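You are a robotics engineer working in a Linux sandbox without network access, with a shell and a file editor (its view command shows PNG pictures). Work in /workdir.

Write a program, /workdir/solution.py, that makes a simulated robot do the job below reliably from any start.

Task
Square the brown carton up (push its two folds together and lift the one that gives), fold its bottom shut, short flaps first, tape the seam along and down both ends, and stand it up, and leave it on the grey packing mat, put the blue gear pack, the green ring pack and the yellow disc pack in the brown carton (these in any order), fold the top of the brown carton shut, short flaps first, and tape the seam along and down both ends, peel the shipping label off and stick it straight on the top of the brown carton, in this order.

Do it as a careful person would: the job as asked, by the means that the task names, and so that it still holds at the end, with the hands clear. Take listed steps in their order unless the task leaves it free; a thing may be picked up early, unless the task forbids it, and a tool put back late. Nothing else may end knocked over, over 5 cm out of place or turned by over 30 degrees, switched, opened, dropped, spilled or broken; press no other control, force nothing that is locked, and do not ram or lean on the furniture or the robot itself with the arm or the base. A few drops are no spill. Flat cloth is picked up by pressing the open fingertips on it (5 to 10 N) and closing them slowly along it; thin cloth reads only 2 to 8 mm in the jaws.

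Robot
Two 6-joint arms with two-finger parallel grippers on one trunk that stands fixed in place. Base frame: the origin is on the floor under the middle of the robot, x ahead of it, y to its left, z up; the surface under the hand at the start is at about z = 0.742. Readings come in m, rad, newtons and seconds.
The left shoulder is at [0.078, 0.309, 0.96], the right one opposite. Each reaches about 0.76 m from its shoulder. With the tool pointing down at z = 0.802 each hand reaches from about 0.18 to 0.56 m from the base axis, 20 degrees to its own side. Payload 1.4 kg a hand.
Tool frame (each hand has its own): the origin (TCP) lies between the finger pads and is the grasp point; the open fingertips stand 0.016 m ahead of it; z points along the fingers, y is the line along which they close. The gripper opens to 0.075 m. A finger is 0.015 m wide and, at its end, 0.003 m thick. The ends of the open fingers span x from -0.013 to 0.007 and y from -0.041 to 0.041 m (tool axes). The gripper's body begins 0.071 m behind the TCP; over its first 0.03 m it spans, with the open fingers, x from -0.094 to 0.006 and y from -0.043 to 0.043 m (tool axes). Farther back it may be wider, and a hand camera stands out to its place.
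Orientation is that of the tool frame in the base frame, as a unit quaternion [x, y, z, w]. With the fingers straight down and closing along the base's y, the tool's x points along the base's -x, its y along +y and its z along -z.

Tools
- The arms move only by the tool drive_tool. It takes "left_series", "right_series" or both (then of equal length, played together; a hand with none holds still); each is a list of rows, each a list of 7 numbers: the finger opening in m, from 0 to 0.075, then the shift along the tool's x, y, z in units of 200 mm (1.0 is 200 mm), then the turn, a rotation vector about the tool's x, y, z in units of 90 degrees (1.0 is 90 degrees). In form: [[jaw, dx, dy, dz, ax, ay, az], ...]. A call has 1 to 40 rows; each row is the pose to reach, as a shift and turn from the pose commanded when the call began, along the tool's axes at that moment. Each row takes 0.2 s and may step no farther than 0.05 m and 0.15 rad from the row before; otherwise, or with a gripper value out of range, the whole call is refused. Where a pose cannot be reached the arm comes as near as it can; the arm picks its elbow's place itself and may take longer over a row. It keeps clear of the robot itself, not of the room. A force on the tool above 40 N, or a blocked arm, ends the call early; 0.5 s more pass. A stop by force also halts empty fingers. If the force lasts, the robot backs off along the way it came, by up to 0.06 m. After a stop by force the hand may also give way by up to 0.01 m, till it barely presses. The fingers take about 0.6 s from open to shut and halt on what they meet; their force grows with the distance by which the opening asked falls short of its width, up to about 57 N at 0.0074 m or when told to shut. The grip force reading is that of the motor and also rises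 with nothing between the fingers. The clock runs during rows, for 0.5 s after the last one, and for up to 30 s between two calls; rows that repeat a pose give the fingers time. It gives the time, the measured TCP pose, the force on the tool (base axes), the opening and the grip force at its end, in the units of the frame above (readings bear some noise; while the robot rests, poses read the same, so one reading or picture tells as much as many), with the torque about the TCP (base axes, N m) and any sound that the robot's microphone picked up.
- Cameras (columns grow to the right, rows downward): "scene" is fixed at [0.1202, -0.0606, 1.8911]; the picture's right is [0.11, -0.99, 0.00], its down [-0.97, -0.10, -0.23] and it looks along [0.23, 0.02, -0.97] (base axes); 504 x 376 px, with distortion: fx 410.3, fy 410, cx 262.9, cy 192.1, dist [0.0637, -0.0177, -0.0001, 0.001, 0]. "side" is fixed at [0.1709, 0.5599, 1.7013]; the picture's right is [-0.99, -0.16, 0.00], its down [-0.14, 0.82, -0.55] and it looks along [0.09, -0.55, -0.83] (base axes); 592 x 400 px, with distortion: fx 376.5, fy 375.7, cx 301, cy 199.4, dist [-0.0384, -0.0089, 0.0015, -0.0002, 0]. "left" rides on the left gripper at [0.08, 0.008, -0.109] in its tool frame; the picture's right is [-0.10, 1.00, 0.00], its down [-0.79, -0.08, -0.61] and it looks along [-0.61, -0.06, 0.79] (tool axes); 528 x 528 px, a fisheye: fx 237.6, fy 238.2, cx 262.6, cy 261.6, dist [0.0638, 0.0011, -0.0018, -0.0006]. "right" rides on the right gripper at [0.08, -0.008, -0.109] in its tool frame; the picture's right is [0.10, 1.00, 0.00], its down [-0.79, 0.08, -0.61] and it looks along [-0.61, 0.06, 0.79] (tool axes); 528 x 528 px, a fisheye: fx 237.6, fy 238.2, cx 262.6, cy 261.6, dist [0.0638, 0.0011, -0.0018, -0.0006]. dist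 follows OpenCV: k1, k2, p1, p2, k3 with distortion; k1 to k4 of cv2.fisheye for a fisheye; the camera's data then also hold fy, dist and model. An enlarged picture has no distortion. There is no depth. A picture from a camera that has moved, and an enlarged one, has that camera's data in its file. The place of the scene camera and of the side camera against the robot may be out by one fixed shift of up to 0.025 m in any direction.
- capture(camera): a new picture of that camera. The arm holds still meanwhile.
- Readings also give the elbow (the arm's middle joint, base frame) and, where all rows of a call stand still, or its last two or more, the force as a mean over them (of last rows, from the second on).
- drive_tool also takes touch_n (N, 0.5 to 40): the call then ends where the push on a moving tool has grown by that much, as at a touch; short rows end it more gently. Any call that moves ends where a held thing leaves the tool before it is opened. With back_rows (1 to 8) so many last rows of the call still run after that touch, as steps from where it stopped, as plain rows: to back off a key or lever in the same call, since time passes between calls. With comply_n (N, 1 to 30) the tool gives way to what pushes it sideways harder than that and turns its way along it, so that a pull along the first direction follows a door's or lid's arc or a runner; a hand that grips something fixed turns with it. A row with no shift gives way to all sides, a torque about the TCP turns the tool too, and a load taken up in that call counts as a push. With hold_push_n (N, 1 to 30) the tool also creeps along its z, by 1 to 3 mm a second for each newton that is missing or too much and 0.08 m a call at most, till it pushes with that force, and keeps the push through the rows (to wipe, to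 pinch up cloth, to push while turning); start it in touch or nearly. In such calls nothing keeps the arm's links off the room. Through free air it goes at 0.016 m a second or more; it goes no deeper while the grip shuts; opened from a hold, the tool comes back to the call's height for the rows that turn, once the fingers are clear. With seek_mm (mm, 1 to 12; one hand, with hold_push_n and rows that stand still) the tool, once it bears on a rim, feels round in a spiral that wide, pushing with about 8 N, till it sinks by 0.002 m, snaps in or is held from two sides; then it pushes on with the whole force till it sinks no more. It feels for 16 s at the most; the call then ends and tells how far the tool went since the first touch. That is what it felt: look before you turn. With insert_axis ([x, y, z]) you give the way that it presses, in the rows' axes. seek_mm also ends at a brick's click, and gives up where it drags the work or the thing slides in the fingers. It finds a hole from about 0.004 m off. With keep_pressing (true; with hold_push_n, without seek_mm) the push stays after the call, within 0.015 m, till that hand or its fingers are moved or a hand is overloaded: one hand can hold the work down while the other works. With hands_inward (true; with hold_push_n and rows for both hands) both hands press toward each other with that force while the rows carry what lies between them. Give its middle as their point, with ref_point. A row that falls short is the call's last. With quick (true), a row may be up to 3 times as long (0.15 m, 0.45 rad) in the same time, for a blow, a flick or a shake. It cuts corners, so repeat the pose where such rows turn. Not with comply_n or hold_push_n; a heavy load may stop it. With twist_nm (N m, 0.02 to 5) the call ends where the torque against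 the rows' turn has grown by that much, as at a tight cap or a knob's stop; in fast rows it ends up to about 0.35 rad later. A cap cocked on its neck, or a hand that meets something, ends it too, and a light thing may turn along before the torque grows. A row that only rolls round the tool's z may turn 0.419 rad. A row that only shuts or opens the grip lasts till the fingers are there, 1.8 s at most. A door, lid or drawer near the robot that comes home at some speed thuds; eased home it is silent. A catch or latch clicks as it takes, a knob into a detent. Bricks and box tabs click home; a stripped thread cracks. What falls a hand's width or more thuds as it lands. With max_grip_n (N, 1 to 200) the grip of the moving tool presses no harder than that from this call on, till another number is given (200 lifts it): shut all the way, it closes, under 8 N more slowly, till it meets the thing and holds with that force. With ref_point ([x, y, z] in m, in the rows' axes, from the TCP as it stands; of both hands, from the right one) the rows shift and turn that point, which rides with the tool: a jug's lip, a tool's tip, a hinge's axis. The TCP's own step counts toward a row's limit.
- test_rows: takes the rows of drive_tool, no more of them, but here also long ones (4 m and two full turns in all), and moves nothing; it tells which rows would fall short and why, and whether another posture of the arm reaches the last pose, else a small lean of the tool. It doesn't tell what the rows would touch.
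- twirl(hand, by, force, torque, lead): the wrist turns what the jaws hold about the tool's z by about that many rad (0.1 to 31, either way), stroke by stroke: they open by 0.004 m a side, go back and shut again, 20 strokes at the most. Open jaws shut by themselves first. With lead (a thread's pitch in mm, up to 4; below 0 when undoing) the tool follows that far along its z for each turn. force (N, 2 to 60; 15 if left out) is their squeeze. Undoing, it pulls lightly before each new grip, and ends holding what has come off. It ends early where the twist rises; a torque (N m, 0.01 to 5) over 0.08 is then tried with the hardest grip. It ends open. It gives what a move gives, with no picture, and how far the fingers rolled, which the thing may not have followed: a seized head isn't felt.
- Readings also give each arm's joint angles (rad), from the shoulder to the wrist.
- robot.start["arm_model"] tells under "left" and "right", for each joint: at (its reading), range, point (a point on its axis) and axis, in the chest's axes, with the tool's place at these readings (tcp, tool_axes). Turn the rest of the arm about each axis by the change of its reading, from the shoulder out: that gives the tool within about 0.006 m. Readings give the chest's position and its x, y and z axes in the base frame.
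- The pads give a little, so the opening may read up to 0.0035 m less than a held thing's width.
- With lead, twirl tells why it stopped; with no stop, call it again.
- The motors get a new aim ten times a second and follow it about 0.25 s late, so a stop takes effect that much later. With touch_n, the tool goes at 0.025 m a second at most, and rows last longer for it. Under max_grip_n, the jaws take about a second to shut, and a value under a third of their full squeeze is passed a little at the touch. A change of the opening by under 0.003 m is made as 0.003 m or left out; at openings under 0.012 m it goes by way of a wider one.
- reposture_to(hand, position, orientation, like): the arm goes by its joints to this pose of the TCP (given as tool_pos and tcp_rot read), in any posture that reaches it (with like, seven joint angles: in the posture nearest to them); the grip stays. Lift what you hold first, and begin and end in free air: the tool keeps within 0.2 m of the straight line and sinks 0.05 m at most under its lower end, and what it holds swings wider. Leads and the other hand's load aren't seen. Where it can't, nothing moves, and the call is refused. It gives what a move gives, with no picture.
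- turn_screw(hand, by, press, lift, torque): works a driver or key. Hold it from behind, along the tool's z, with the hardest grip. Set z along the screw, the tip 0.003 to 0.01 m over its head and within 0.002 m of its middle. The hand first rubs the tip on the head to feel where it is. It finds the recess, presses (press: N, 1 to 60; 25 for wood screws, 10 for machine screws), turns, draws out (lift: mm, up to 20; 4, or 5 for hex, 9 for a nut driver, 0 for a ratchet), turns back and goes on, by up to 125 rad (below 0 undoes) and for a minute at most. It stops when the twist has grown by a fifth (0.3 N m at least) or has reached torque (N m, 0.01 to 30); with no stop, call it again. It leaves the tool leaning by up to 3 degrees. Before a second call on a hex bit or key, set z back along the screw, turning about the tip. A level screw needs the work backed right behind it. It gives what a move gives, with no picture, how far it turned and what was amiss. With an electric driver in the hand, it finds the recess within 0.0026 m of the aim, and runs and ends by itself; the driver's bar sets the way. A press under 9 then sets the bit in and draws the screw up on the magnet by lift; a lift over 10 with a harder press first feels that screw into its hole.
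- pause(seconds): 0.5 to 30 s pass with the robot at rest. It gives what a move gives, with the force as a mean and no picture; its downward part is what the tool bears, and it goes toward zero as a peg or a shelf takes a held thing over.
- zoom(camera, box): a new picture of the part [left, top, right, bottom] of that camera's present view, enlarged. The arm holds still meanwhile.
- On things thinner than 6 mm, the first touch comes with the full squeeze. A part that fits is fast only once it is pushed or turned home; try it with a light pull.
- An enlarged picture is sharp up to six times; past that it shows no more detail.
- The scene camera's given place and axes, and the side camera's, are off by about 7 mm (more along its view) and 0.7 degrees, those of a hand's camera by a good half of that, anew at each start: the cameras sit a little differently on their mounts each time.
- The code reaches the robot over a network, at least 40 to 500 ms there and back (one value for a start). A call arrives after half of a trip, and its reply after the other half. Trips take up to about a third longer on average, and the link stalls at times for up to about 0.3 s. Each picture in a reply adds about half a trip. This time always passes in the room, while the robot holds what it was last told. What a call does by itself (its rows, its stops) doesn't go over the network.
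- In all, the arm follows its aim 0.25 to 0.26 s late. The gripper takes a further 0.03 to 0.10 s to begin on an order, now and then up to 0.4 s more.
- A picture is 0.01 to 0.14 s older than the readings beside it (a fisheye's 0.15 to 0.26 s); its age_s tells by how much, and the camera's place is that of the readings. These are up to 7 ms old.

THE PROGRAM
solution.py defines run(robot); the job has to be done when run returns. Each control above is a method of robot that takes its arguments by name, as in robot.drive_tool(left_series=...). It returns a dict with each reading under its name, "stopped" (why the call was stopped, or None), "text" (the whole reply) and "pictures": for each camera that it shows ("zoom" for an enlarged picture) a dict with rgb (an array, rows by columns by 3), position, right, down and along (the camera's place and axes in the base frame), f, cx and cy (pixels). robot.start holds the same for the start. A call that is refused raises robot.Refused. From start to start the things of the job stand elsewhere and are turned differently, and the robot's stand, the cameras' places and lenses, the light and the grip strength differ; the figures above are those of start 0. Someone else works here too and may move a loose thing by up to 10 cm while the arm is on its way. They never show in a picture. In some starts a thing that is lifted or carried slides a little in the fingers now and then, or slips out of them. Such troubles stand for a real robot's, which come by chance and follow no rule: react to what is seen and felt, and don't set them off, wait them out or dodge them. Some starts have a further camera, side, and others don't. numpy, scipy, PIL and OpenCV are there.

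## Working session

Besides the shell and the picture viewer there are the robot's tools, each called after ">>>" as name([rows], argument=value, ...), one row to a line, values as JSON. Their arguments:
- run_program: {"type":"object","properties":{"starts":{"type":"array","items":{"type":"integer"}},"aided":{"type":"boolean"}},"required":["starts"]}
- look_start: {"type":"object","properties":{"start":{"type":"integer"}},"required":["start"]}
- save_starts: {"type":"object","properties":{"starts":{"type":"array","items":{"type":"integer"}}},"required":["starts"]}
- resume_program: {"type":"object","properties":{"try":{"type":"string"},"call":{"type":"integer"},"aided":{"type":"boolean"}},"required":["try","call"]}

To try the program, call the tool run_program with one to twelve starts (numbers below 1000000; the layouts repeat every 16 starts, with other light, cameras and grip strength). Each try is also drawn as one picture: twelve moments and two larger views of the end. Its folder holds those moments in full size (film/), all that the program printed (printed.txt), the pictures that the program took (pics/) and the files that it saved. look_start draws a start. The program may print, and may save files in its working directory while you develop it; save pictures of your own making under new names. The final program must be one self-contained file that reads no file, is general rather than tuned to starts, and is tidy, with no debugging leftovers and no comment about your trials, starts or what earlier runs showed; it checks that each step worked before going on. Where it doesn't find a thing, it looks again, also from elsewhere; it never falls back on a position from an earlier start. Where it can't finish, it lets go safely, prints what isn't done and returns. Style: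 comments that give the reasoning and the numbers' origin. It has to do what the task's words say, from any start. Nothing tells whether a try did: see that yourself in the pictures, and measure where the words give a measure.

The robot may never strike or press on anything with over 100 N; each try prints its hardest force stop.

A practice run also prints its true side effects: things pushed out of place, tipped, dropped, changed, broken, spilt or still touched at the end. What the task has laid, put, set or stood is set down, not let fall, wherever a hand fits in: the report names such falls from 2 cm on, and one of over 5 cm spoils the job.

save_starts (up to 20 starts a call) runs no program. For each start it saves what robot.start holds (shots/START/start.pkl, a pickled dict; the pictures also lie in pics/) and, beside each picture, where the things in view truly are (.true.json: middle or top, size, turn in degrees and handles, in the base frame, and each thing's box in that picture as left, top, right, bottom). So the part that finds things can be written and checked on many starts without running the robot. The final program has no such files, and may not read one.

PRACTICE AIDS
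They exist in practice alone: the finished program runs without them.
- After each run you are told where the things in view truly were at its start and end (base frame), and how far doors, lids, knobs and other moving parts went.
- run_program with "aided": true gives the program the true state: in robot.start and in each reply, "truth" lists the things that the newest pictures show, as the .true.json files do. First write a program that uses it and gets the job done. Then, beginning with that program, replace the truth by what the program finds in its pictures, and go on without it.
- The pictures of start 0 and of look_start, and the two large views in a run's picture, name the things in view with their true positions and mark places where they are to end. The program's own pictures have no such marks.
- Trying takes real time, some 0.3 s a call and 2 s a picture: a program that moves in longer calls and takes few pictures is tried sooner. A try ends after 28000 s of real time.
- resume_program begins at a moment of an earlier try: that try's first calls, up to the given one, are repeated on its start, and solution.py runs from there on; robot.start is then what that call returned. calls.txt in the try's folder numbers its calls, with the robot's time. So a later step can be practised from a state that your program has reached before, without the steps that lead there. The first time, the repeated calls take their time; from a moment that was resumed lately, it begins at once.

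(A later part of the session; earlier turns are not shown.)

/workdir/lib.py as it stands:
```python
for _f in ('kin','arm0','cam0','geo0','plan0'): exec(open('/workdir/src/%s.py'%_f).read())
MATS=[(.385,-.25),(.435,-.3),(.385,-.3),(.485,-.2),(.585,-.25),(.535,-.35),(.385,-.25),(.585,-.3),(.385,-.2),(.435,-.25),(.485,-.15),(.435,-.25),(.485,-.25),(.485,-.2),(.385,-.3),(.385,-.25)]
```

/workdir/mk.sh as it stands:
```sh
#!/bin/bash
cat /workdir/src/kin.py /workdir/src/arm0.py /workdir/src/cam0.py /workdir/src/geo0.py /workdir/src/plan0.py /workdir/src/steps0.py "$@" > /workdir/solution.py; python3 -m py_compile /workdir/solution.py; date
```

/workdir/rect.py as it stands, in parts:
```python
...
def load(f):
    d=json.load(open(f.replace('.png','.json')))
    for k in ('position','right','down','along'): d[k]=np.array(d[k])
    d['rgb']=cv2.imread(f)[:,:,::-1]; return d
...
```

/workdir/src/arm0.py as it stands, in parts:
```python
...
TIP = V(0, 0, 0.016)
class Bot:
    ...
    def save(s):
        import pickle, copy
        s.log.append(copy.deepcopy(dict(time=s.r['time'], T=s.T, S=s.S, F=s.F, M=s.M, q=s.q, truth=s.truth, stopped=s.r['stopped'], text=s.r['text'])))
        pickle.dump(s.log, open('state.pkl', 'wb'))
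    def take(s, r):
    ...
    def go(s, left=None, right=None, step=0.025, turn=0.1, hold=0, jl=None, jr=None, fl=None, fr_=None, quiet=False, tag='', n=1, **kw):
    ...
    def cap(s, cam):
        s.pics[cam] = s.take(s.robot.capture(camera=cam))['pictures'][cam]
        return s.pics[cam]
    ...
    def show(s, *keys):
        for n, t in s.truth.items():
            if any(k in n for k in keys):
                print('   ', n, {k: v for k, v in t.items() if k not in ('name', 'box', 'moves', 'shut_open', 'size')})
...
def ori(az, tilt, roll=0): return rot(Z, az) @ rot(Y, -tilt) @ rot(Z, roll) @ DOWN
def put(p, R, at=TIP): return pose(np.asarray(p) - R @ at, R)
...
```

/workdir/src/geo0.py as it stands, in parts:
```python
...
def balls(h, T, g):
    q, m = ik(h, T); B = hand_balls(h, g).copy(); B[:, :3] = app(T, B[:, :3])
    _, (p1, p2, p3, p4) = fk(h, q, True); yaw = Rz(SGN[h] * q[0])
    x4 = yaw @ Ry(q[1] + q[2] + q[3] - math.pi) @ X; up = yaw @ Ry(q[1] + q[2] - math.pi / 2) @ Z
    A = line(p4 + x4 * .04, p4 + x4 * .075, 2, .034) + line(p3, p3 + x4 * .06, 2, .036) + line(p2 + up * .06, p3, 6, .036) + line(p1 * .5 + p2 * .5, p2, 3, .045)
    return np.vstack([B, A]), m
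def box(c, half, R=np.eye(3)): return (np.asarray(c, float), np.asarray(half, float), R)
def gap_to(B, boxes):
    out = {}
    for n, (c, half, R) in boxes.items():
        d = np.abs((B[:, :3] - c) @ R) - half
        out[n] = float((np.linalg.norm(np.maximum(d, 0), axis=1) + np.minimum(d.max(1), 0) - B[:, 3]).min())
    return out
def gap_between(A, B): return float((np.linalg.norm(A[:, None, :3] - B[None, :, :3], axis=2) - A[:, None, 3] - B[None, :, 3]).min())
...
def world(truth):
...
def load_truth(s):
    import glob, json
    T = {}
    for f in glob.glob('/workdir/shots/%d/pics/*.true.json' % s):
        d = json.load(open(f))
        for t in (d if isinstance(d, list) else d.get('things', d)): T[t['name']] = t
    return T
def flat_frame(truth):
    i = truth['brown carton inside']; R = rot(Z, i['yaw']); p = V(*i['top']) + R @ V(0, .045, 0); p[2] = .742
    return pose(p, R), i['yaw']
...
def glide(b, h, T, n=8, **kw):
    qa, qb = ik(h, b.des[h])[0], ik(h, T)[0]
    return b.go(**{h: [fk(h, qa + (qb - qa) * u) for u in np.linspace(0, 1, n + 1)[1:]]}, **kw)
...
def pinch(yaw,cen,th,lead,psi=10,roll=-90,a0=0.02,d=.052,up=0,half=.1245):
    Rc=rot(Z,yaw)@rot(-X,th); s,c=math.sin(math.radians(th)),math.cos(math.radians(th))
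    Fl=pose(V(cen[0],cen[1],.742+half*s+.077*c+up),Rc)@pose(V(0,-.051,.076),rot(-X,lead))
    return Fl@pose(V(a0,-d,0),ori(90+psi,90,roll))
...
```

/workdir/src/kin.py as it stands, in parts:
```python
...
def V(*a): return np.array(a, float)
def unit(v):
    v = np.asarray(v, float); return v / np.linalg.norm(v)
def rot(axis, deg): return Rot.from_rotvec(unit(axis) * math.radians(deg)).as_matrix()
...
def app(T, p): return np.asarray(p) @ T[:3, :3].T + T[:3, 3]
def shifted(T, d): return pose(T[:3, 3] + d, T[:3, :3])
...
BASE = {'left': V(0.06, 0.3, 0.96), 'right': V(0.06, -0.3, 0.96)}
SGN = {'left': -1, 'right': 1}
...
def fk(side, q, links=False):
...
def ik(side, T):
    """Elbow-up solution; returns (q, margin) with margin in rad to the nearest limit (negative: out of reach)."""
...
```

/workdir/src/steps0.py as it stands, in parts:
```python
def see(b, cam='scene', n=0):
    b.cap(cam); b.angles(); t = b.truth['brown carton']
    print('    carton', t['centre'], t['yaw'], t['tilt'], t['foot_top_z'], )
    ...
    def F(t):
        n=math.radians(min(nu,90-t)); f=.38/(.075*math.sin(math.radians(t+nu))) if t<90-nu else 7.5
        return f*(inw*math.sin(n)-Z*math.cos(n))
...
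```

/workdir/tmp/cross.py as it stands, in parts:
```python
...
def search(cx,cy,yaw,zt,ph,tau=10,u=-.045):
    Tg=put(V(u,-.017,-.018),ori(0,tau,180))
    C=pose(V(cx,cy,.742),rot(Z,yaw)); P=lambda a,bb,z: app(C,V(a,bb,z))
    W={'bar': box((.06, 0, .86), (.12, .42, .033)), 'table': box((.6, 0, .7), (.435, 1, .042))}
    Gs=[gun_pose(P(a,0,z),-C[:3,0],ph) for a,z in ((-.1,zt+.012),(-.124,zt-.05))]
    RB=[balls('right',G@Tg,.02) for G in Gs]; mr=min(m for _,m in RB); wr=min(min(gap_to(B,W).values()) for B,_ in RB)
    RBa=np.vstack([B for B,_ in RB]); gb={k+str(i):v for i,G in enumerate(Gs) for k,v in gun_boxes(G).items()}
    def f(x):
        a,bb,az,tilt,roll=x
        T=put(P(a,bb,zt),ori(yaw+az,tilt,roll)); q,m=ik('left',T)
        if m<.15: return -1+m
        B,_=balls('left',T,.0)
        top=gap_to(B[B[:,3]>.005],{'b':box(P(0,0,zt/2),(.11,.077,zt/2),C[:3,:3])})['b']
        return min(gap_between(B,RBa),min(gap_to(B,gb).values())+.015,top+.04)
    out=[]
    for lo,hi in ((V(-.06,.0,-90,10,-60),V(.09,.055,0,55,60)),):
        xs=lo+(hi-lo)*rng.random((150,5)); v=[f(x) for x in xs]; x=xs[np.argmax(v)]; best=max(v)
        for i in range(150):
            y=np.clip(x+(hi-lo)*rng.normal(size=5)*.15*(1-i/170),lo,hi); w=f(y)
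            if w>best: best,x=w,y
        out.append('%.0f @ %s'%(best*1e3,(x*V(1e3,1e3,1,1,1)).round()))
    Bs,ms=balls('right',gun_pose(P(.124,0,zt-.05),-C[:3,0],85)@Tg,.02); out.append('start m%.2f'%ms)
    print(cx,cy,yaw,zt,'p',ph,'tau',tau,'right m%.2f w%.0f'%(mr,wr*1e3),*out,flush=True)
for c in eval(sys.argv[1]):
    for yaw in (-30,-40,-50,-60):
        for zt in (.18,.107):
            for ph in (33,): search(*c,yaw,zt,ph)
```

View /workdir/tmp/a.png

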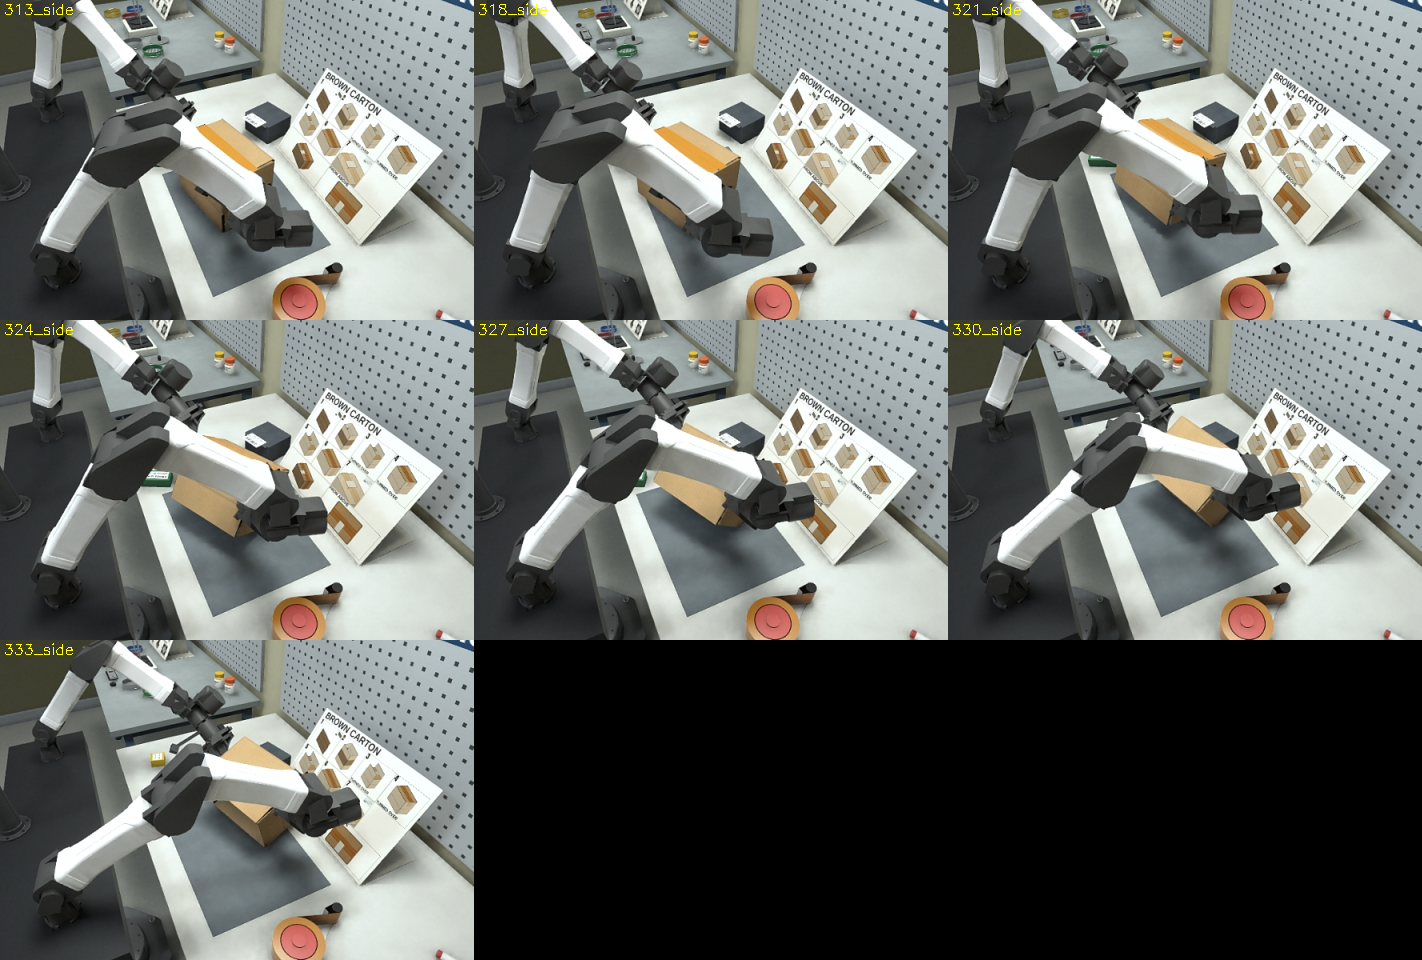

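```bash
cd /workdir && sed -n 1,16p runs/057_start19/printed.txt | cut -c1-200; cat > tmp/c.py <<'E'
exec(open('/workdir/lib.py').read())
W=world(load_truth(3)); c0=V(.633,-.106); c1=V(.44,-.14)
for psi in (-20,-10,0,10,20):
  for roll in (-90,90):
    o=[]
    for th,lead,u in ((0,15,0),(20,20,.3),(40,15,.6),(60,5,.9),(75,0,1),(90,-8,1)):
        T=pinch(-79+19*u,c0*(1-u)+c1*u,th,lead,psi=psi,roll=roll,half=.053,up=.01); o.append(round(float(ik('right',T)[1]),2))
    print(psi,roll,o)
E
python3 tmp/c.py
```

```text
resumed 351.7 0.0484312121866327 /workdir/runs/056_start19/state.pkl 351.1
t366.8  r [0.426 -0.592 0.804] e [-4 1 -2] [0 1 -0] push [0 -0 1] F [0 1 -3] g21.8
t368.9  r [0.429 -0.595 0.771] e [-1 -2 6] [-1 1 -0] push [0 0 0] F [1 -0 0] g21.8
t370.4  r [0.430 -0.595 0.766] e [-0 -2 1] [-0 0 -0] push [0 0 0] F [-0 -1 1] g59.8
[[ 0.7071 -0.7071  0.      0.452 ]
 [ 0.7071  0.7071  0.     -0.547 ]
 [ 0.      0.      1.      0.769 ]
 [ 0.      0.      0.      1.    ]]
    red tape gun {'centre': [0.453, -0.554, 0.769], 'yaw': 43.0, 'tilt': 0, 'foot_top_z': [0.74, 0.798], 'handles': [[0.397, -0.631, 0.769]]}
t382.2  l [0.391 -0.019 0.868] e [-1 1 -2] [0 0 -0] push [0 -1 -0] F [-2 2 0] g0.0
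t382.2  r [0.440 -0.288 0.863] e [-6 5 -5] [1 2 0] push [0 -1 1] F [4 -2 -2] g0.0
t385.1  l [0.395 -0.033 0.873] e [1 -1 3] [-1 -0 0] push [1 -5 -0] F [-4 7 0] g0.0
t385.1  r [0.440 -0.278 0.864] e [-4 4 -4] [1 1 0] push [-1 4 0] F [2 -6 -1] g0.0
    ang lb=96 fb=90 bb=90 rb=91 lt=1 ft=-0 rt=-0 bt=3 lw=88 bw=93 rw=88
    carton [0.389, -0.161, 0.868] -78.0 90 [0.818, 0.919]
t388.3  l [0.332 -0.050 0.875] e [6 -2 3] [-1 -1 0] push [1 -5 -1] F [3 2 0] g0.0
-20 -90 [0.42, 0.44, 0.53, 0.61, 0.58, 0.43]
-20 90 [0.63, 0.69, 0.64, 0.57, 0.55, 0.45]
-10 -90 [0.45, 0.5, 0.59, 0.68, 0.55, 0.4]
-10 90 [0.6, 0.64, 0.57, 0.51, 0.49, 0.43]
0 -90 [0.48, 0.55, 0.66, 0.72, 0.5, 0.34]
0 90 [0.57, 0.58, 0.51, 0.44, 0.42, 0.4]
10 -90 [0.5, 0.61, 0.72, 0.66, 0.43, 0.27]
10 90 [0.53, 0.53, 0.44, 0.37, 0.35, 0.34]
20 -90 [0.52, 0.66, 0.8, 0.57, 0.34, 0.17]
20 90 [0.52, 0.47, 0.37, 0.28, 0.27, 0.26]
```

```bash
cd /workdir && cat > exp/e41.py <<'E'

def resync(b,h,T=None):
    T=b.T[h] if T is None else T
    b.take(b.robot.reposture_to(hand=h, position=T[:3, 3].tolist(), orientation=Rot.from_matrix(T[:3, :3]).as_quat().tolist()))
    b.cmd[h]=b.des[h]=T.copy(); b.fr[h]=np.zeros(6); b.push[h]=np.zeros(3); b.save()
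def weigh(b,h):
    T=b.des[h]; f=[]
    for d in (.03,0,.03,0):
        b.go(**{h:shifted(T,Z*d)},step=.01,hold=2,quiet=True); f.append(b.F[h][2])
    return np.mean(f)
def run(robot):
    b = Bot(robot); b.cap('scene'); t=b.truth['brown carton']; yaw=t['yaw']; c0=V(*t['centre'][:2]); c1=V(.43,-.14); B=rot(Z,yaw)@Y
    b.at['right']=V(0,0,0)
    b.go(left=put(V(.36,.2,.95),ori(-20,25,0)),quiet=True)
    T0=pinch(yaw,c0,0,15,psi=0,half=.053)
    resync(b,'right',shifted(b.T['right'],V(-.06,-.03,.02)))
    b.go(right=shifted(b.des['right'],V(-.12,0,0)),jr=.06,quiet=True); glide(b,'right',shifted(T0,-B*0.07+Z*0.01),quiet=True)
    b.go(right=shifted(T0,-B*0.04-Z*0.005),quiet=True); b.go(right=shifted(T0,-Z*0.005),step=0.01,hold=1)
    b.go(right=T0,jr=0,n=3,hold=2); b.cap('side')
    for th,lead,u,up in ((20,20,.1,.015),(40,15,.5,.02),(60,5,.9,.02),(75,0,1,.015),(90,-5,1,0)):
        b.go(right=pinch(yaw+(-55-yaw)*u,c0*(1-u)+c1*u,th,lead,psi=0,half=.053,up=up),step=0.012,hold=1,quiet=True); see(b)
    b.go(jr=0.04,hold=3); b.go(right=shifted(b.des['right'],Z*.06),quiet=True); glide(b,'right',put(V(.33,-.36,.98),ori(0,25,0)),quiet=True); see(b); b.cap('side'); b.show('inside')
    b.at['left']=TIP
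    for n,y in (('blue gear pack',5),('green ring pack',-27),('yellow disc pack',-14)):
        p=V(*b.truth[n]['centre']); T=put(p,ori(y,15 if n[0]=='b' else 0,0),V(0,0,.006))
        glide(b,'left',shifted(T,Z*.06),jl=.075,quiet=True); w0=weigh(b,'left')
        b.go(left=T,step=.015,hold=1,quiet=True); b.go(jl=0,hold=3,max_grip_n=25); b.go(left=shifted(T,Z*.06),step=.015,quiet=True); w1=weigh(b,'left')
        print(n,w0,w1,w1-w0)
        b.go(left=T,step=.015,hold=1,quiet=True); b.go(jl=.075,hold=3,quiet=True,max_grip_n=200); b.go(left=shifted(T,Z*.06),quiet=True)
    b.go(left=put(V(.36,.25,.95),ori(-20,25,0)),quiet=True); b.cap('scene')
E
./mk.sh exp/e41.py
```

```text
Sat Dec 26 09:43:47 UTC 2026
```

>>> resume_program(try="057_start19", call=286, aided=true)

```text
start 19: the program ran to its end; ended at 533 s after 71 calls; force stops 0; side effects: none; picture: runs/058_start19/film.png
truly, at the start (base frame, m): brown carton middle [0.476, -0.088, 0.744], turned -76.0 degrees; grey packing mat top [0.485, -0.2, 0.742], turned -90.0 degrees; blue gear pack middle [0.498, 0.085, 0.754], turned -175.0 degrees; brown carton inside top [0.432, -0.099, 0.82], turned -76.0 degrees; green ring pack middle [0.328, 0.078, 0.755], turned 153.0 degrees; yellow disc pack middle [0.386, 0.29, 0.754], turned -104.0 degrees; shipping label middle [0.665, 0.059, 0.815], turned -75.0 degrees; brown carton left bottom flap middle [0.385, -0.074, 0.75], turned to 0.0 degrees (shut 90.0, open 0.0); brown carton front bottom flap middle [0.389, -0.109, 0.744], turned to 0.0 degrees (shut 90.0, open 0.0); brown carton left wall middle [0.467, -0.054, 0.75], turned to 2.0 degrees (shut 90.0, open 0.0); brown carton back bottom flap middle [0.425, -0.255, 0.753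], turned to 0.0 degrees (shut 90.0, open 0.0); brown carton right bottom flap middle [0.437, -0.288, 0.746], turned to -0.0 degrees (shut 90.0, open 0.0); brown carton back wall middle [0.511, -0.234, 0.753], turned to 178.0 degrees (shut 90.0, open 0.0); brown carton left top flap middle [0.55, -0.034, 0.75], turned to 0.0 degrees (shut 90.0, open 0.0); brown carton front top flap middle [0.562, -0.067, 0.744], turned to 0.0 degrees (shut 90.0, open 0.0); brown carton right wall middle [0.519, -0.268, 0.746], turned to 2.0 degrees (shut 90.0, open 0.0)
truly, at the end (base frame, m): brown carton middle [0.492, -0.093, 0.794], turned -50.0 degrees; grey packing mat top [0.485, -0.2, 0.742], turned -90.0 degrees; blue gear pack middle [0.489, 0.091, 0.754], turned -176.0 degrees; brown carton inside top [0.432, -0.142, 0.751], turned -50.0 degrees; green ring pack middle [0.328, 0.081, 0.755], turned 152.0 degrees; yellow disc pack middle [0.383, 0.293, 0.754], turned -105.0 degrees; shipping label middle [0.665, 0.059, 0.815], turned -75.0 degrees; brown carton back top flap middle [0.379, -0.195, 0.885], turned to 1.7 degrees (shut 90.0, open 0.0); brown carton right top flap middle [0.507, -0.229, 0.88], turned to 1.3 degrees (shut 90.0, open 0.0); brown carton back wall middle [0.378, -0.196, 0.796], turned to 92.5 degrees (shut 90.0, open 0.0); brown carton right wall middle [0.506, -0.23, 0.795], turned to 87.5 degrees (shut 90.0, open 0.0); red tape gun middle [0.453, -0.554, 0.769], turned 43.0 degrees; brown carton back bottom flap middle [0.407, -0.172, 0.744], turned to 89.4 degrees (shut 90.0, open 0.0); brown carton left top flap middle [0.364, -0.059, 0.88], turned to 1.1 degrees (shut 90.0, open 0.0); brown carton right bottom flap middle [0.481, -0.202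, 0.748], turned to 90.0 degrees (shut 90.0, open 0.0); brown carton front top flap middle [0.492, -0.093, 0.883], turned to 1.4 degrees (shut 90.0, open 0.0)
truly, parts that move: brown carton left bottom flap turns from 90 (shut) to 0 (open) degrees: 0 at the start, 0 to 95.5 on the way, 92.4 at the end; brown carton front bottom flap turns from 90 (shut) to 0 (open) degrees: 0 at the start, 0 to 90.4 on the way, 90.3 at the end; brown carton left wall turns from 90 (shut) to 0 (open) degrees: 2 at the start, 2 to 87.5 on the way, 87.5 at the end; brown carton back bottom flap turns from 90 (shut) to 0 (open) degrees: 0 at the start, 0 to 89.8 on the way, 89.4 at the end; brown carton right bottom flap turns from 90 (shut) to 0 (open) degrees: -0 at the start, -0 to 91.3 on the way, 90 at the end; brown carton back wall turns from 90 (shut) to 0 (open) degrees: 178 at the start, 92.5 to 178 on the way, 92.5 at the end; brown carton left top flap turns from 90 (shut) to 0 (open) degrees: 0 at the start, 0 to 1.1 on the way, 1.1 at the end; brown carton front top flap turns from 90 (shut) to 0 (open) degrees: 0 at the start, -5.1 to 8.9 on the way, 1.4 at the end
resumed 408.6 0.011071581355365826 /workdir/runs/057_start19/state.pkl 408.4
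t422.9  r [0.539 -0.140 0.904] e [1 2 1] [0 -0 0] push [-2 -1 1] F [-2 -0 2] g59.7
t424.8  r [0.540 -0.140 0.912] e [2 2 4] [-0 -1 1] push [-2 -1 0] F [-0 0 -1] g2.6
    ang lb=94 fb=90 bb=90 rb=90 lt=1 ft=-1 rt=1 bt=2 lw=88 bw=92 rw=88
    carton [0.631, -0.106, 0.895] -78.0 141 [0.862, 0.929]
    ang lb=93 fb=90 bb=90 rb=90 lt=1 ft=-1 rt=1 bt=2 lw=88 bw=92 rw=88
    carton [0.57, -0.111, 0.898] -69.0 127 [0.856, 0.94]
    ang lb=93 fb=90 bb=90 rb=90 lt=1 ft=-1 rt=1 bt=2 lw=88 bw=92 rw=88
    carton [0.508, -0.108, 0.873] -59.0 117 [0.826, 0.92]
    ang lb=93 fb=90 bb=90 rb=90 lt=1 ft=-1 rt=1 bt=2 lw=88 bw=92 rw=88
    carton [0.496, -0.102, 0.839] -57.0 107 [0.789, 0.89]
    ang lb=93 fb=90 bb=90 rb=90 lt=1 ft=9 rt=1 bt=2 lw=88 bw=92 rw=88
    carton [0.514, -0.095, 0.798] -58.0 91 [0.746, 0.851]
t437.8  r [0.501 -0.115 0.902] e [1 1 4] [-0 -0 -1] push [0 0 -1] F [-4 -2 -1] g39.4
  !! reach right -0.007 [0.3    0.9022 0.6128 1.5435 1.5441 1.2611]
    ang lb=93 fb=90 bb=89 rb=90 lt=1 ft=1 rt=1 bt=2 lw=88 bw=92 rw=88
    carton [0.512, -0.094, 0.794] -57.0 89 [0.744, 0.845]
    brown carton inside {'top': [0.447, -0.136, 0.751], 'yaw': -57.0}
t459.5  l [0.494 0.085 0.773] e [-3 0 13] [-1 -1 -1] push [0 0 -3] F [0 1 4] g47.9
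blue gear pack 0.07500000000000001 -3.55 -3.625
t487.6  l [0.322 0.082 0.768] e [-7 4 7] [-1 -0 -2] push [-0 0 -1] F [1 -0 4] g48.1
green ring pack 0.024999999999999967 -2.825 -2.85
t517.0  l [0.389 0.293 0.767] e [3 3 7] [-1 -0 -2] push [0 -1 -4] F [0 -1 5] g50.2
yellow disc pack -0.625 -2.5749999999999997 -1.9499999999999997
```

```bash
cd /workdir; python3 - <<'E'
s=open('tmp/cross.py').read()
s=s.replace("for lo,hi in ((V(-.09,.02,-70,10,-120),V(.09,.06,0,65,120)),(V(-.09,-.06,0,10,-120),V(.09,.06,80,65,120))):","for lo,hi in ((V(-.09,-.06,0,10,-90),V(.09,-.02,80,55,90)),):")
s=s.replace("((-.1,zt+.012),(-.124,zt-.05))","((-.13,zt-.005),(-.124,zt-.055))")
s=s[:s.index("for c in eval")]+'''
for c in eval(sys.argv[1]):
    for yaw in (-70,-85):
        for ph in (0,8):
            for tau in (-15,10,30): search(*c,yaw,.18,ph,tau)
'''
open('tmp/c.py','w').write(s)
E
(python3 tmp/c.py "[(.44,-.21)]" > tmp/o1 & python3 tmp/c.py "[(.46,-.1)]" > tmp/o2; wait); cat tmp/o1 tmp/o2
```

```text
0.44 -0.21 -70 0.18 p 0 tau -15 right m-0.05 w-28 57 @ [ 30.  15. -10.  55. -46.] start m0.09
0.44 -0.21 -70 0.18 p 0 tau 10 right m0.19 w-29 30 @ [  1.  20.   0.  55. -50.] start m0.81
0.44 -0.21 -70 0.18 p 0 tau 30 right m0.04 w-28 10 @ [-60.  24. -15.  48. -55.] start m1.09
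0.44 -0.21 -70 0.18 p 8 tau -15 right m-0.03 w-7 48 @ [ 27.   0.  -9.  53. -49.] start m0.09
0.44 -0.21 -70 0.18 p 8 tau 10 right m0.34 w10 20 @ [-26.  14.  -1.  47. -60.] start m0.81
0.44 -0.21 -70 0.18 p 8 tau 30 right m0.08 w19 -2 @ [-60.  24.   0.  49. -53.] start m1.09
0.44 -0.21 -85 0.18 p 0 tau -15 right m0.22 w-3 46 @ [ 24.   4.   0.  54. -60.] start m0.17
0.44 -0.21 -85 0.18 p 0 tau 10 right m0.27 w9 36 @ [ 13.   0.   0.  55. -60.] start m0.65
0.44 -0.21 -85 0.18 p 0 tau 30 right m-1.35 w-3 25 @ [-3.  9. -0. 55. 60.] start m1.05
0.44 -0.21 -85 0.18 p 8 tau -15 right m0.21 w7 31 @ [ 13.  11.  -0.  55. -48.] start m0.17
0.44 -0.21 -85 0.18 p 8 tau 10 right m0.28 w30 23 @ [-26.   0.   0.  44. -60.] start m0.65
0.44 -0.21 -85 0.18 p 8 tau 30 right m-0.56 w35 25 @ [  0.   0.   0.  52. -60.] start m1.05
0.46 -0.1 -70 0.18 p 0 tau -15 right m0.31 w-28 53 @ [ 27.   0.  -3.  53. -60.] start m0.18
0.46 -0.1 -70 0.18 p 0 tau 10 right m0.37 w-29 16 @ [-60.   0.   0.  40. -48.] start m0.82
0.46 -0.1 -70 0.18 p 0 tau 30 right m0.02 w-28 22 @ [-32.   0.   0.  44. -60.] start m1.24
0.46 -0.1 -70 0.18 p 8 tau -15 right m0.30 w-7 44 @ [ 17.  21.   0.  50. -60.] start m0.18
0.46 -0.1 -70 0.18 p 8 tau 10 right m0.38 w11 11 @ [-60.   0.   0.  42. -60.] start m0.82
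0.46 -0.1 -70 0.18 p 8 tau 30 right m-0.05 w20 6 @ [-60.   0.   0.  45. -60.] start m1.24
0.46 -0.1 -85 0.18 p 0 tau -15 right m0.49 w21 57 @ [ 42.   0.   0.  52. -60.] start m0.19
0.46 -0.1 -85 0.18 p 0 tau 10 right m-0.03 w-8 50 @ [ 22.   5.   0.  51. -60.] start m0.70
0.46 -0.1 -85 0.18 p 0 tau 30 right m-2.16 w0 67 @ [ 32.  19.  -1.  44. -60.] start m1.12
0.46 -0.1 -85 0.18 p 8 tau -15 right m0.56 w27 48 @ [ 27.   0.   0.  52. -60.] start m0.19
0.46 -0.1 -85 0.18 p 8 tau 10 right m0.02 w41 33 @ [ -8.   0.   0.  44. -54.] start m0.70
0.46 -0.1 -85 0.18 p 8 tau 30 right m-1.88 w30 50 @ [ 22.   0.   0.  49. -59.] start m1.12
```

View /workdir/runs/058_start19/film.png

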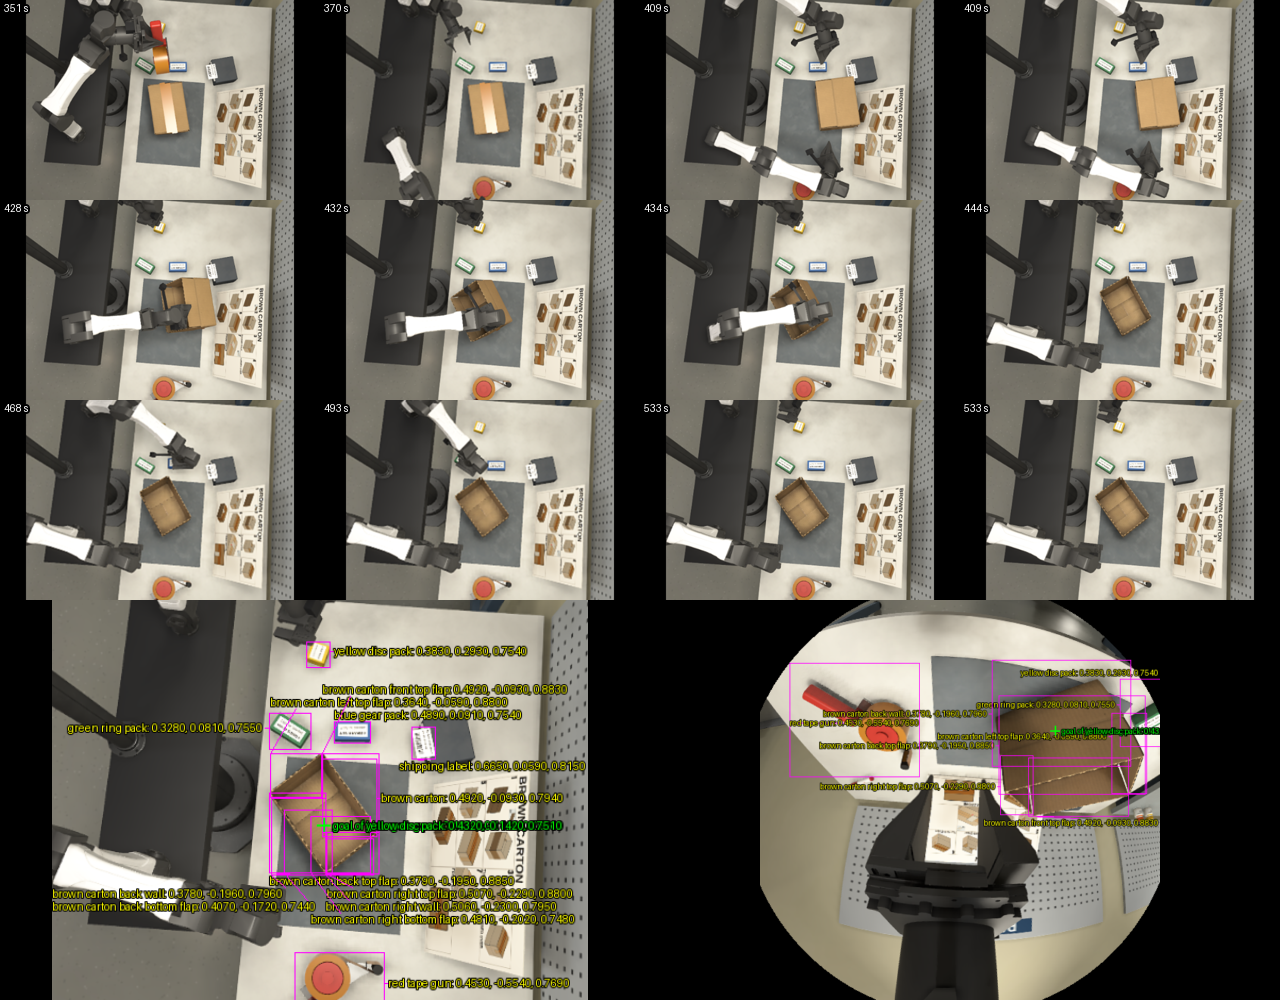

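```bash
cd /workdir; cat shots/0/pics/000_right.true.json | head -c 2500; echo; cat shots/0/pics/000_right.json; python3 - <<'E'
import pickle,numpy as np
for s in (0,1,5,9):
    d=pickle.load(open('/workdir/shots/%d/start.pkl'%s,'rb')); print(s,d['chest position'],d['chest axes'],[ (k,np.round(v['position'],2),round(v['f']),v['rgb'].shape) for k,v in d['pictures'].items()])
print(d.keys()); print(d['arm_model']['left'])
E
```

```text
{"time_s": 0.0, "things": [{"name": "brown carton", "centre": [0.372, -0.163, 0.744], "size": [0.22, 0.101, 0.004], "yaw": -104.0, "tilt": 0, "foot_top_z": [0.742, 0.745]}, {"name": "grey packing mat", "top": [0.385, -0.25, 0.742], "size": [0.42, 0.31], "yaw": -90.0}, {"name": "blue gear pack", "centre": [0.348, 0.047, 0.754], "size": [0.092, 0.048, 0.028], "yaw": -89.0, "tilt": 0, "foot_top_z": [0.74, 0.768], "box": [395, 203, 457, 247]}, {"name": "brown carton inside", "top": [0.328, -0.152, 0.82], "size": [0.208, 0.138], "yaw": -104.0}, {"name": "green ring pack", "centre": [0.223, 0.098, 0.755], "size": [0.094, 0.048, 0.03], "yaw": -176.0, "tilt": 0, "foot_top_z": [0.74, 0.77], "box": [443, 121, 513, 204]}, {"name": "yellow disc pack", "centre": [0.422, 0.076, 0.754], "size": [0.05, 0.05, 0.028], "yaw": -21.0, "tilt": 0, "foot_top_z": [0.74, 0.768], "box": [401, 245, 440, 285]}, {"name": "shipping label", "centre": [0.505, 0.128, 0.815], "size": [0.072, 0.046, 0.0], "yaw": -121.0, "tilt": 0, "foot_top_z": [0.815, 0.816], "box": [416, 306, 449, 337]}, {"name": "brown carton back wall", "centre": [0.335, -0.309, 0.753], "moves": "turns", "axis": [-0.97, 0.25, 0.0], "pivot": [0.308, -0.415, 0.751], "now": 178.0, "shut_open": [90.0, 0.0], "box": [122, 103, 296, 236]}, {"name": "brown carton back bottom flap", "centre": [0.249, -0.287, 0.753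], "handles": [[0.211, -0.314, 0.753]], "moves": "turns", "axis": [-0.25, -0.97, 0.0], "pivot": [0.286, -0.296, 0.753], "now": 0.0, "shut_open": [90.0, 0.0], "box": [133, 50, 323, 177]}, {"name": "brown carton front bottom flap", "centre": [0.285, -0.141, 0.744], "handles": [[0.265, -0.1, 0.744]], "moves": "turns", "axis": [0.25, 0.97, 0.0], "pivot": [0.323, -0.151, 0.744], "now": 0.0, "shut_open": [90.0, 0.0], "box": [292, 117, 406, 179]}, {"name": "brown carton left wall", "centre": [0.38, -0.129, 0.75], "moves": "turns", "axis": [-0.97, 0.25, 0.0], "pivot": [0.362, -0.202, 0.751], "now": 2.0, "shut_open": [90.0, 0.0], "box": [266, 174, 380, 263]}, {"name": "brown carton left bottom flap", "centre": [0.298, -0.108, 0.75], "handles": [[0.263, -0.124, 0.751]], "moves": "turns", "axis": [-0.25, -0.97, 0.03], "pivot": [0.335, -0.118, 0.75], "now": 0.0, "shut_open": [90.0, 0.0], "box": [294, 121, 409, 217]}, {"name": "brown carton back top flap", "centre": [0.421, -0.33, 0.753], "handles": [[0.45, -0.338, 0.753]], "moves": "turns", "axis": [0.25, 0.97, 0.0], "pivot": [0.384, -0.321, 0.753], "now": 0.0, "shut_open": [90.0, 0
{"position": [0.2437, -0.2355, 1.0623], "right": [-0.1074, 0.9941, 0.0169], "down": [0.7836, 0.0742, 0.6168], "along": [0.612, 0.0794, -0.7869], "f": 237.6, "cx": 262.6, "cy": 261.6, "fy": 238.2, "dist": [0.0638, 0.0011, -0.0018, -0.0006], "model": "fisheye", "age_s": 0.211}0 [-0.0, -0.0001, 0.9602] [[1.0, 0.0, 0.0], [0.0, 1.0, 0.0], [0.0, 0.0, 1.0]] [('scene', array([ 0.12, -0.06,  1.89]), 410, (376, 504, 3)), ('right', array([ 0.24, -0.24,  1.06]), 238, (528, 528, 3)), ('left', array([0.2 , 0.45, 1.06]), 238, (528, 528, 3)), ('side', array([0.17, 0.56, 1.7 ]), 376, (400, 592, 3))]
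1 [0.0, 0.0, 0.96] [[1.0, 0.0, 0.0], [0.0, 1.0, 0.0], [0.0, 0.0, 1.0]] [('scene', array([0.07, 0.03, 1.84]), 455, (376, 504, 3)), ('right', array([ 0.25, -0.22,  1.06]), 238, (528, 528, 3)), ('left', array([0.21, 0.42, 1.06]), 238, (528, 528, 3)), ('side', array([-0.21, -1.28,  1.98]), 519, (400, 592, 3))]
5 [0.0001, -0.0, 0.9601] [[1.0, 0.0, 0.0], [0.0, 1.0, 0.0], [0.0, 0.0, 1.0]] [('scene', array([ 0.31, -0.33,  1.86]), 513, (376, 504, 3)), ('right', array([ 0.22, -0.27,  1.12]), 238, (528, 528, 3)), ('left', array([0.22, 0.4 , 1.06]), 238, (528, 528, 3)), ('side', array([ 0.31, -0.94,  1.41]), 487, (400, 592, 3))]
9 [0.0001, -0.0, 0.96] [[1.0, 0.0, 0.0], [0.0, 1.0, 0.0], [0.0, 0.0, 1.0]] [('scene', array([ 0.46, -0.17,  1.88]), 305, (376, 504, 3)), ('right', array([ 0.22, -0.15,  1.06]), 238, (528, 528, 3)), ('left', array([0.18, 0.47, 1.1 ]), 238, (528, 528, 3)), ('side', array([ 0.28, -0.71,  1.58]), 390, (400, 592, 3))]
dict_keys(['stopped', 'text', 'time', 'left_tool_pos', 'left_tcp_rot', 'left_ft_force', 'left_ft_torque', 'left_finger_gap', 'left_gripper_force', 'left_joint angles', 'left_elbow', 'right_tool_pos', 'right_tcp_rot', 'right_ft_force', 'right_ft_torque', 'right_finger_gap', 'right_gripper_force', 'right_joint angles', 'right_elbow', 'chest position', 'chest axes', 'pictures', 'arm_model'])
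{'at': [-0.59987, 0.09721, 0.0, 1.68285, 1.38858, 1.58755, -0.58748], 'range': [[-2.58309, 3.01942], [-1.53589, 2.05949], [0.0, 0.0], [0.03491, 3.05433], [-1.53589, 1.53589], [0.03491, 3.10669], [-2.05949, 2.05949]], 'point': [[0.06, 0.3, -0.0409], [0.0765, 0.3113, 0.0], [0.0765, 0.3113, 0.0], [0.0977, 0.3257, 0.2628], [0.3058, 0.4681, 0.2705], [0.3367, 0.4892, 0.1955], [0.303, 0.4669, 0.1613]], 'axis': [[0.0, 0.0, -1.0], [-0.5645, 0.8254, 0.0], [0.0, 0.0, 0.0], [-0.5645, 0.8254, 0.0], [-0.5645, 0.8254, 0.0], [0.8251, 0.5643, -0.0272], [0.0319, 0.0015, 0.9995]], 'slides': [False, False, False, False, False, False, False], 'tcp': [0.2548, 0.4662, 0.0317], 'tool_axes': [[-0.9994, -0.012, 0.0319], [-0.0121, 0.9999, -0.0011], [-0.0319, -0.0015, -0.9995]]}
```

```bash
cd /workdir && python3 - <<'E'
import pickle,numpy as np,cv2
ims=[pickle.load(open('/workdir/shots/%d/start.pkl'%s,'rb'))['pictures']['scene']['rgb'] for s in range(16)]
print({i.shape for i in ims})
g=np.vstack([np.hstack(ims[r*4:r*4+4]) for r in range(4)]); cv2.imwrite('tmp/a.png',g[...,::-1])
E
```

```text
{(376, 504, 3)}
```

View /workdir/tmp/a.png

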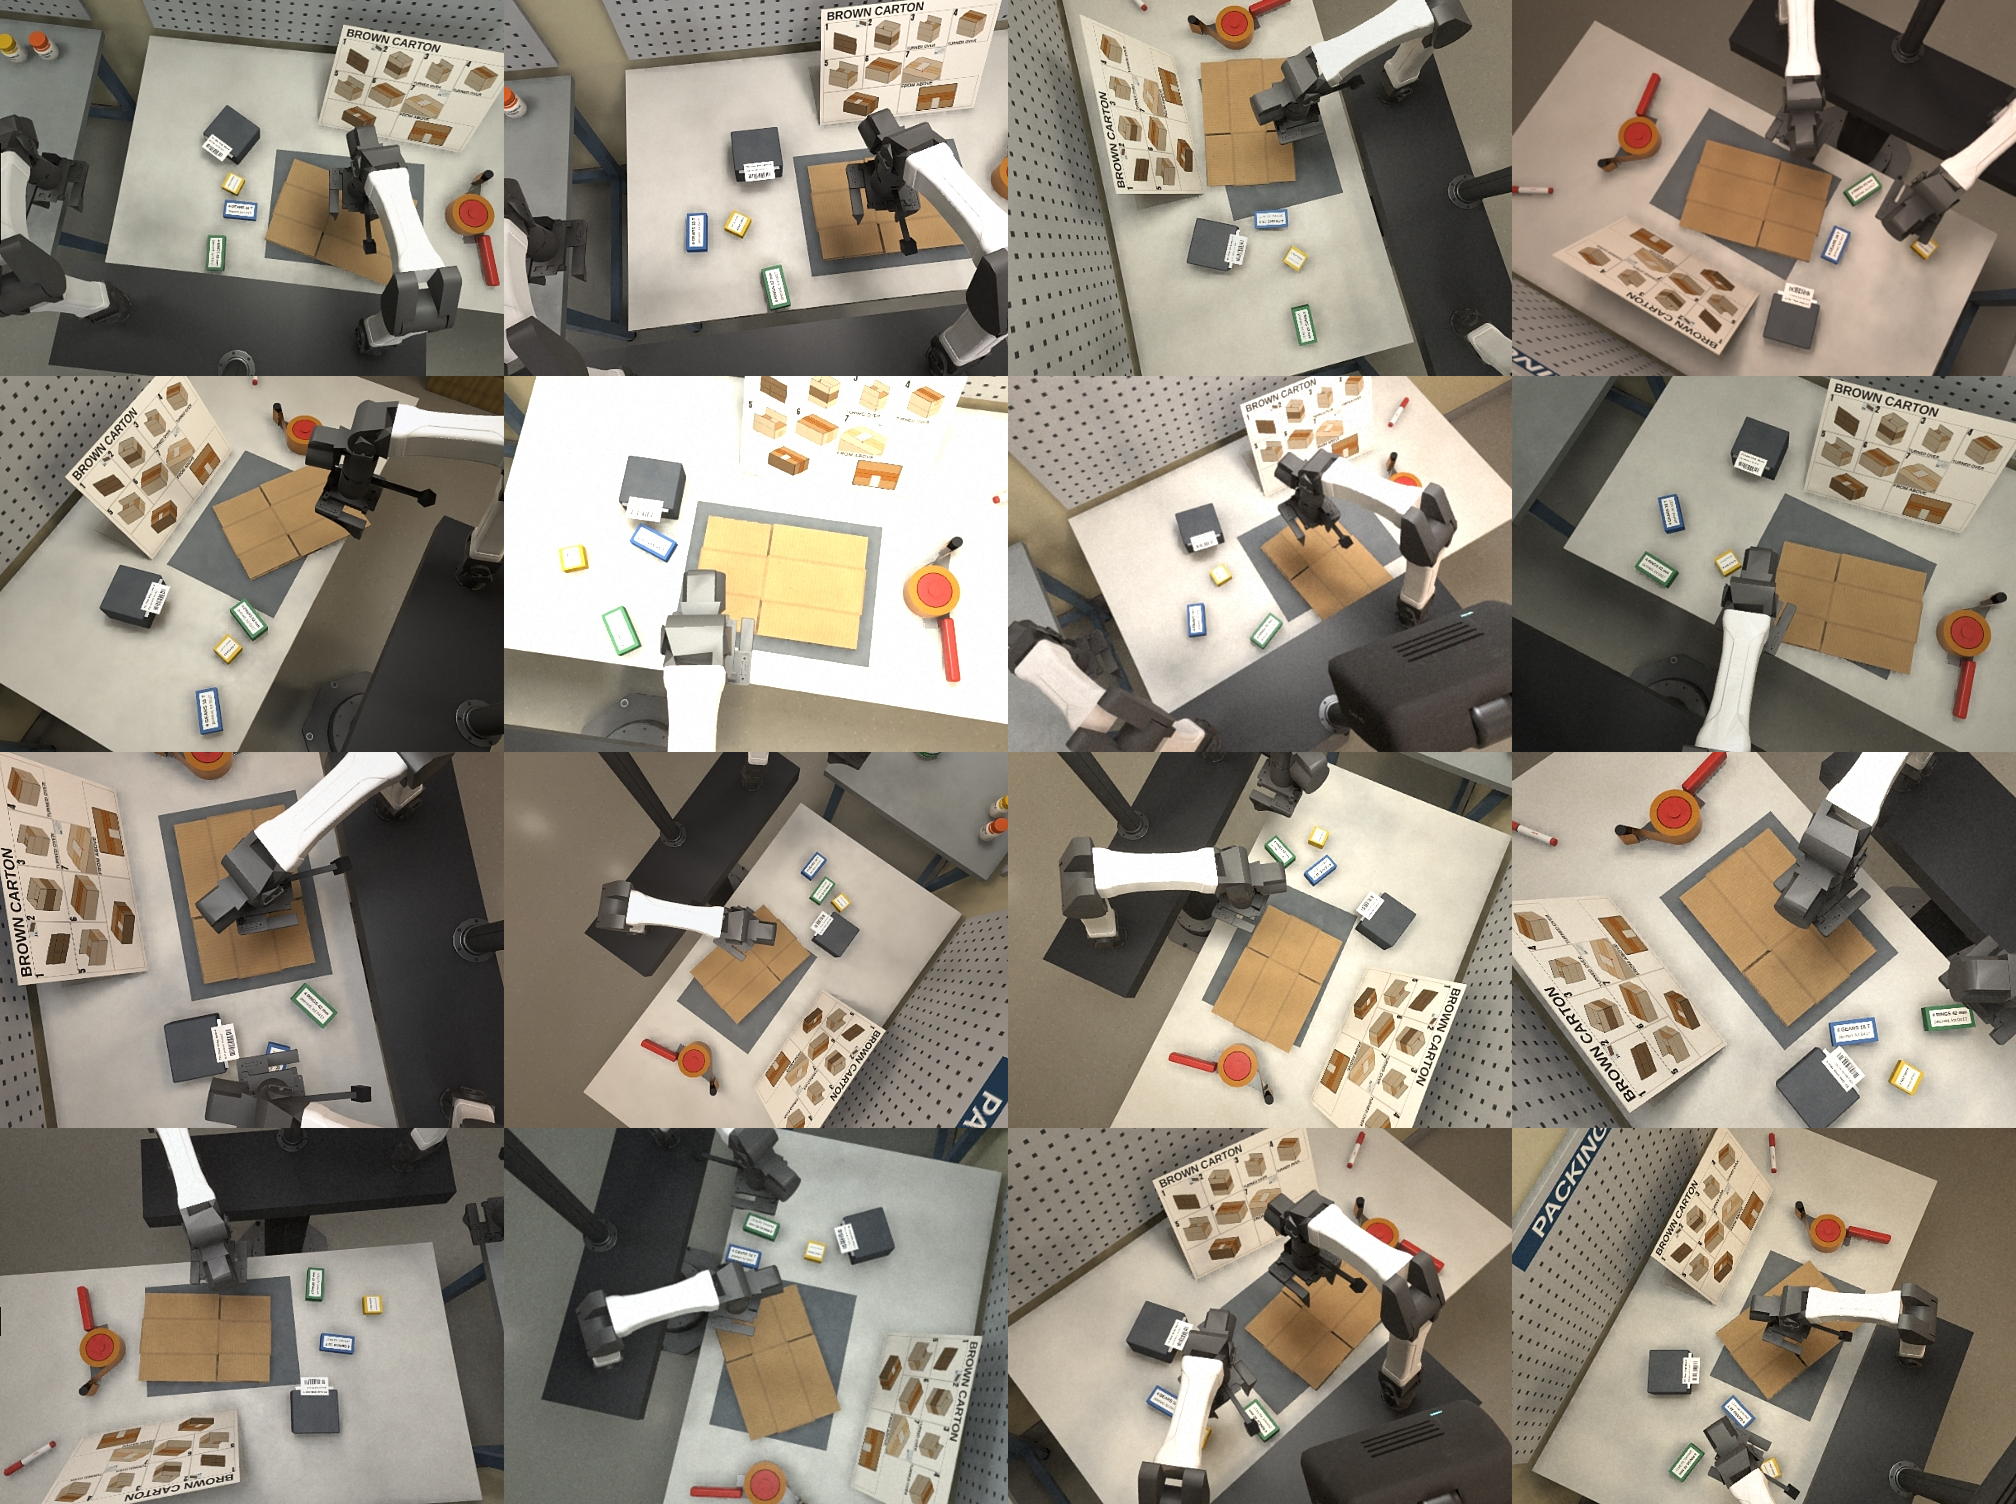

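```bash
cd /workdir && cat > exp/e42.py <<'E'

def run(robot):
    import pickle
    b = Bot(robot); rng=np.random.default_rng(1); data=[]
    for c in ('left','right','scene'): b.cap(c)
    m=V(*b.truth['grey packing mat']['top']); W={'bar': box((.06, 0, .86), (.12, .42, .033)), 'table': box((m[0] + .2, 0, .72), (.435, 1, .1)),'leaflet': box((m[0] + .33, m[1] - .15, .87), (.005, .21, .16), rot(Y, 30))}
    park={'left':put(V(.27,.45,.97),ori(30,10,0)),'right':put(V(.22,-.52,.97),ori(-50,10,0))}
    def clear(h,qa,qb):
        o='left' if h=='right' else 'right'; O=balls(o,b.des[o],.075)[0]
        for u in np.linspace(0,1,8)[1:]:
            B,mm=balls(h,fk(h,qa+(qb-qa)*u),.075)
            if mm<.12 or min(gap_to(B,W).values())<.02 or gap_between(B,O)<.05: return False
        return True
    b.go(left=park['left'],quiet=True)
    for h in ('right','left'):
        k=0
        for i in range(6000):
            p=m+V(rng.uniform(-.15,.1),rng.uniform(-.2,.3),rng.uniform(.1,.26)); d=p-BASE[h]
            T=put(p,ori(math.degrees(math.atan2(d[1],d[0]))+rng.uniform(-70,70),rng.uniform(0,65),rng.uniform(-130,130)))
            cam=app(T,V(.08,0,-.109)); ax=T[:3,:3]@V(-.45,0,.89)
            if unit(m-cam)@(T[:3,:3]@V(-.75,0,.66))<.85 or not clear(h,ik(h,b.des[h])[0],ik(h,T)[0]): continue
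            glide(b,h,T,hold=2,quiet=True,**{'j'+h[0]:0.075 if k%2 else 0.0}); pic=b.cap(h)
            data.append(dict(h=h,pic=pic,q=b.q[h],T=b.T[h],fr=b.fr[h].copy(),des=b.des[h],gap=b.gap[h],F=b.F[h],M=b.M[h])); k+=1
            if k==24: break
        b.go(**{h:put(app(b.des[h],TIP)*V(1,1,0)*.5+V(.17,SGN[h]*-.15,1.0),ori(0,30,0))},quiet=True); glide(b,h,park[h],quiet=True)
    pickle.dump(dict(data=data,truth=b.truth,scene=b.cap('scene')),open('data.pkl','wb'))
E
./mk.sh exp/e42.py
```

```text
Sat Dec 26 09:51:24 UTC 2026
```

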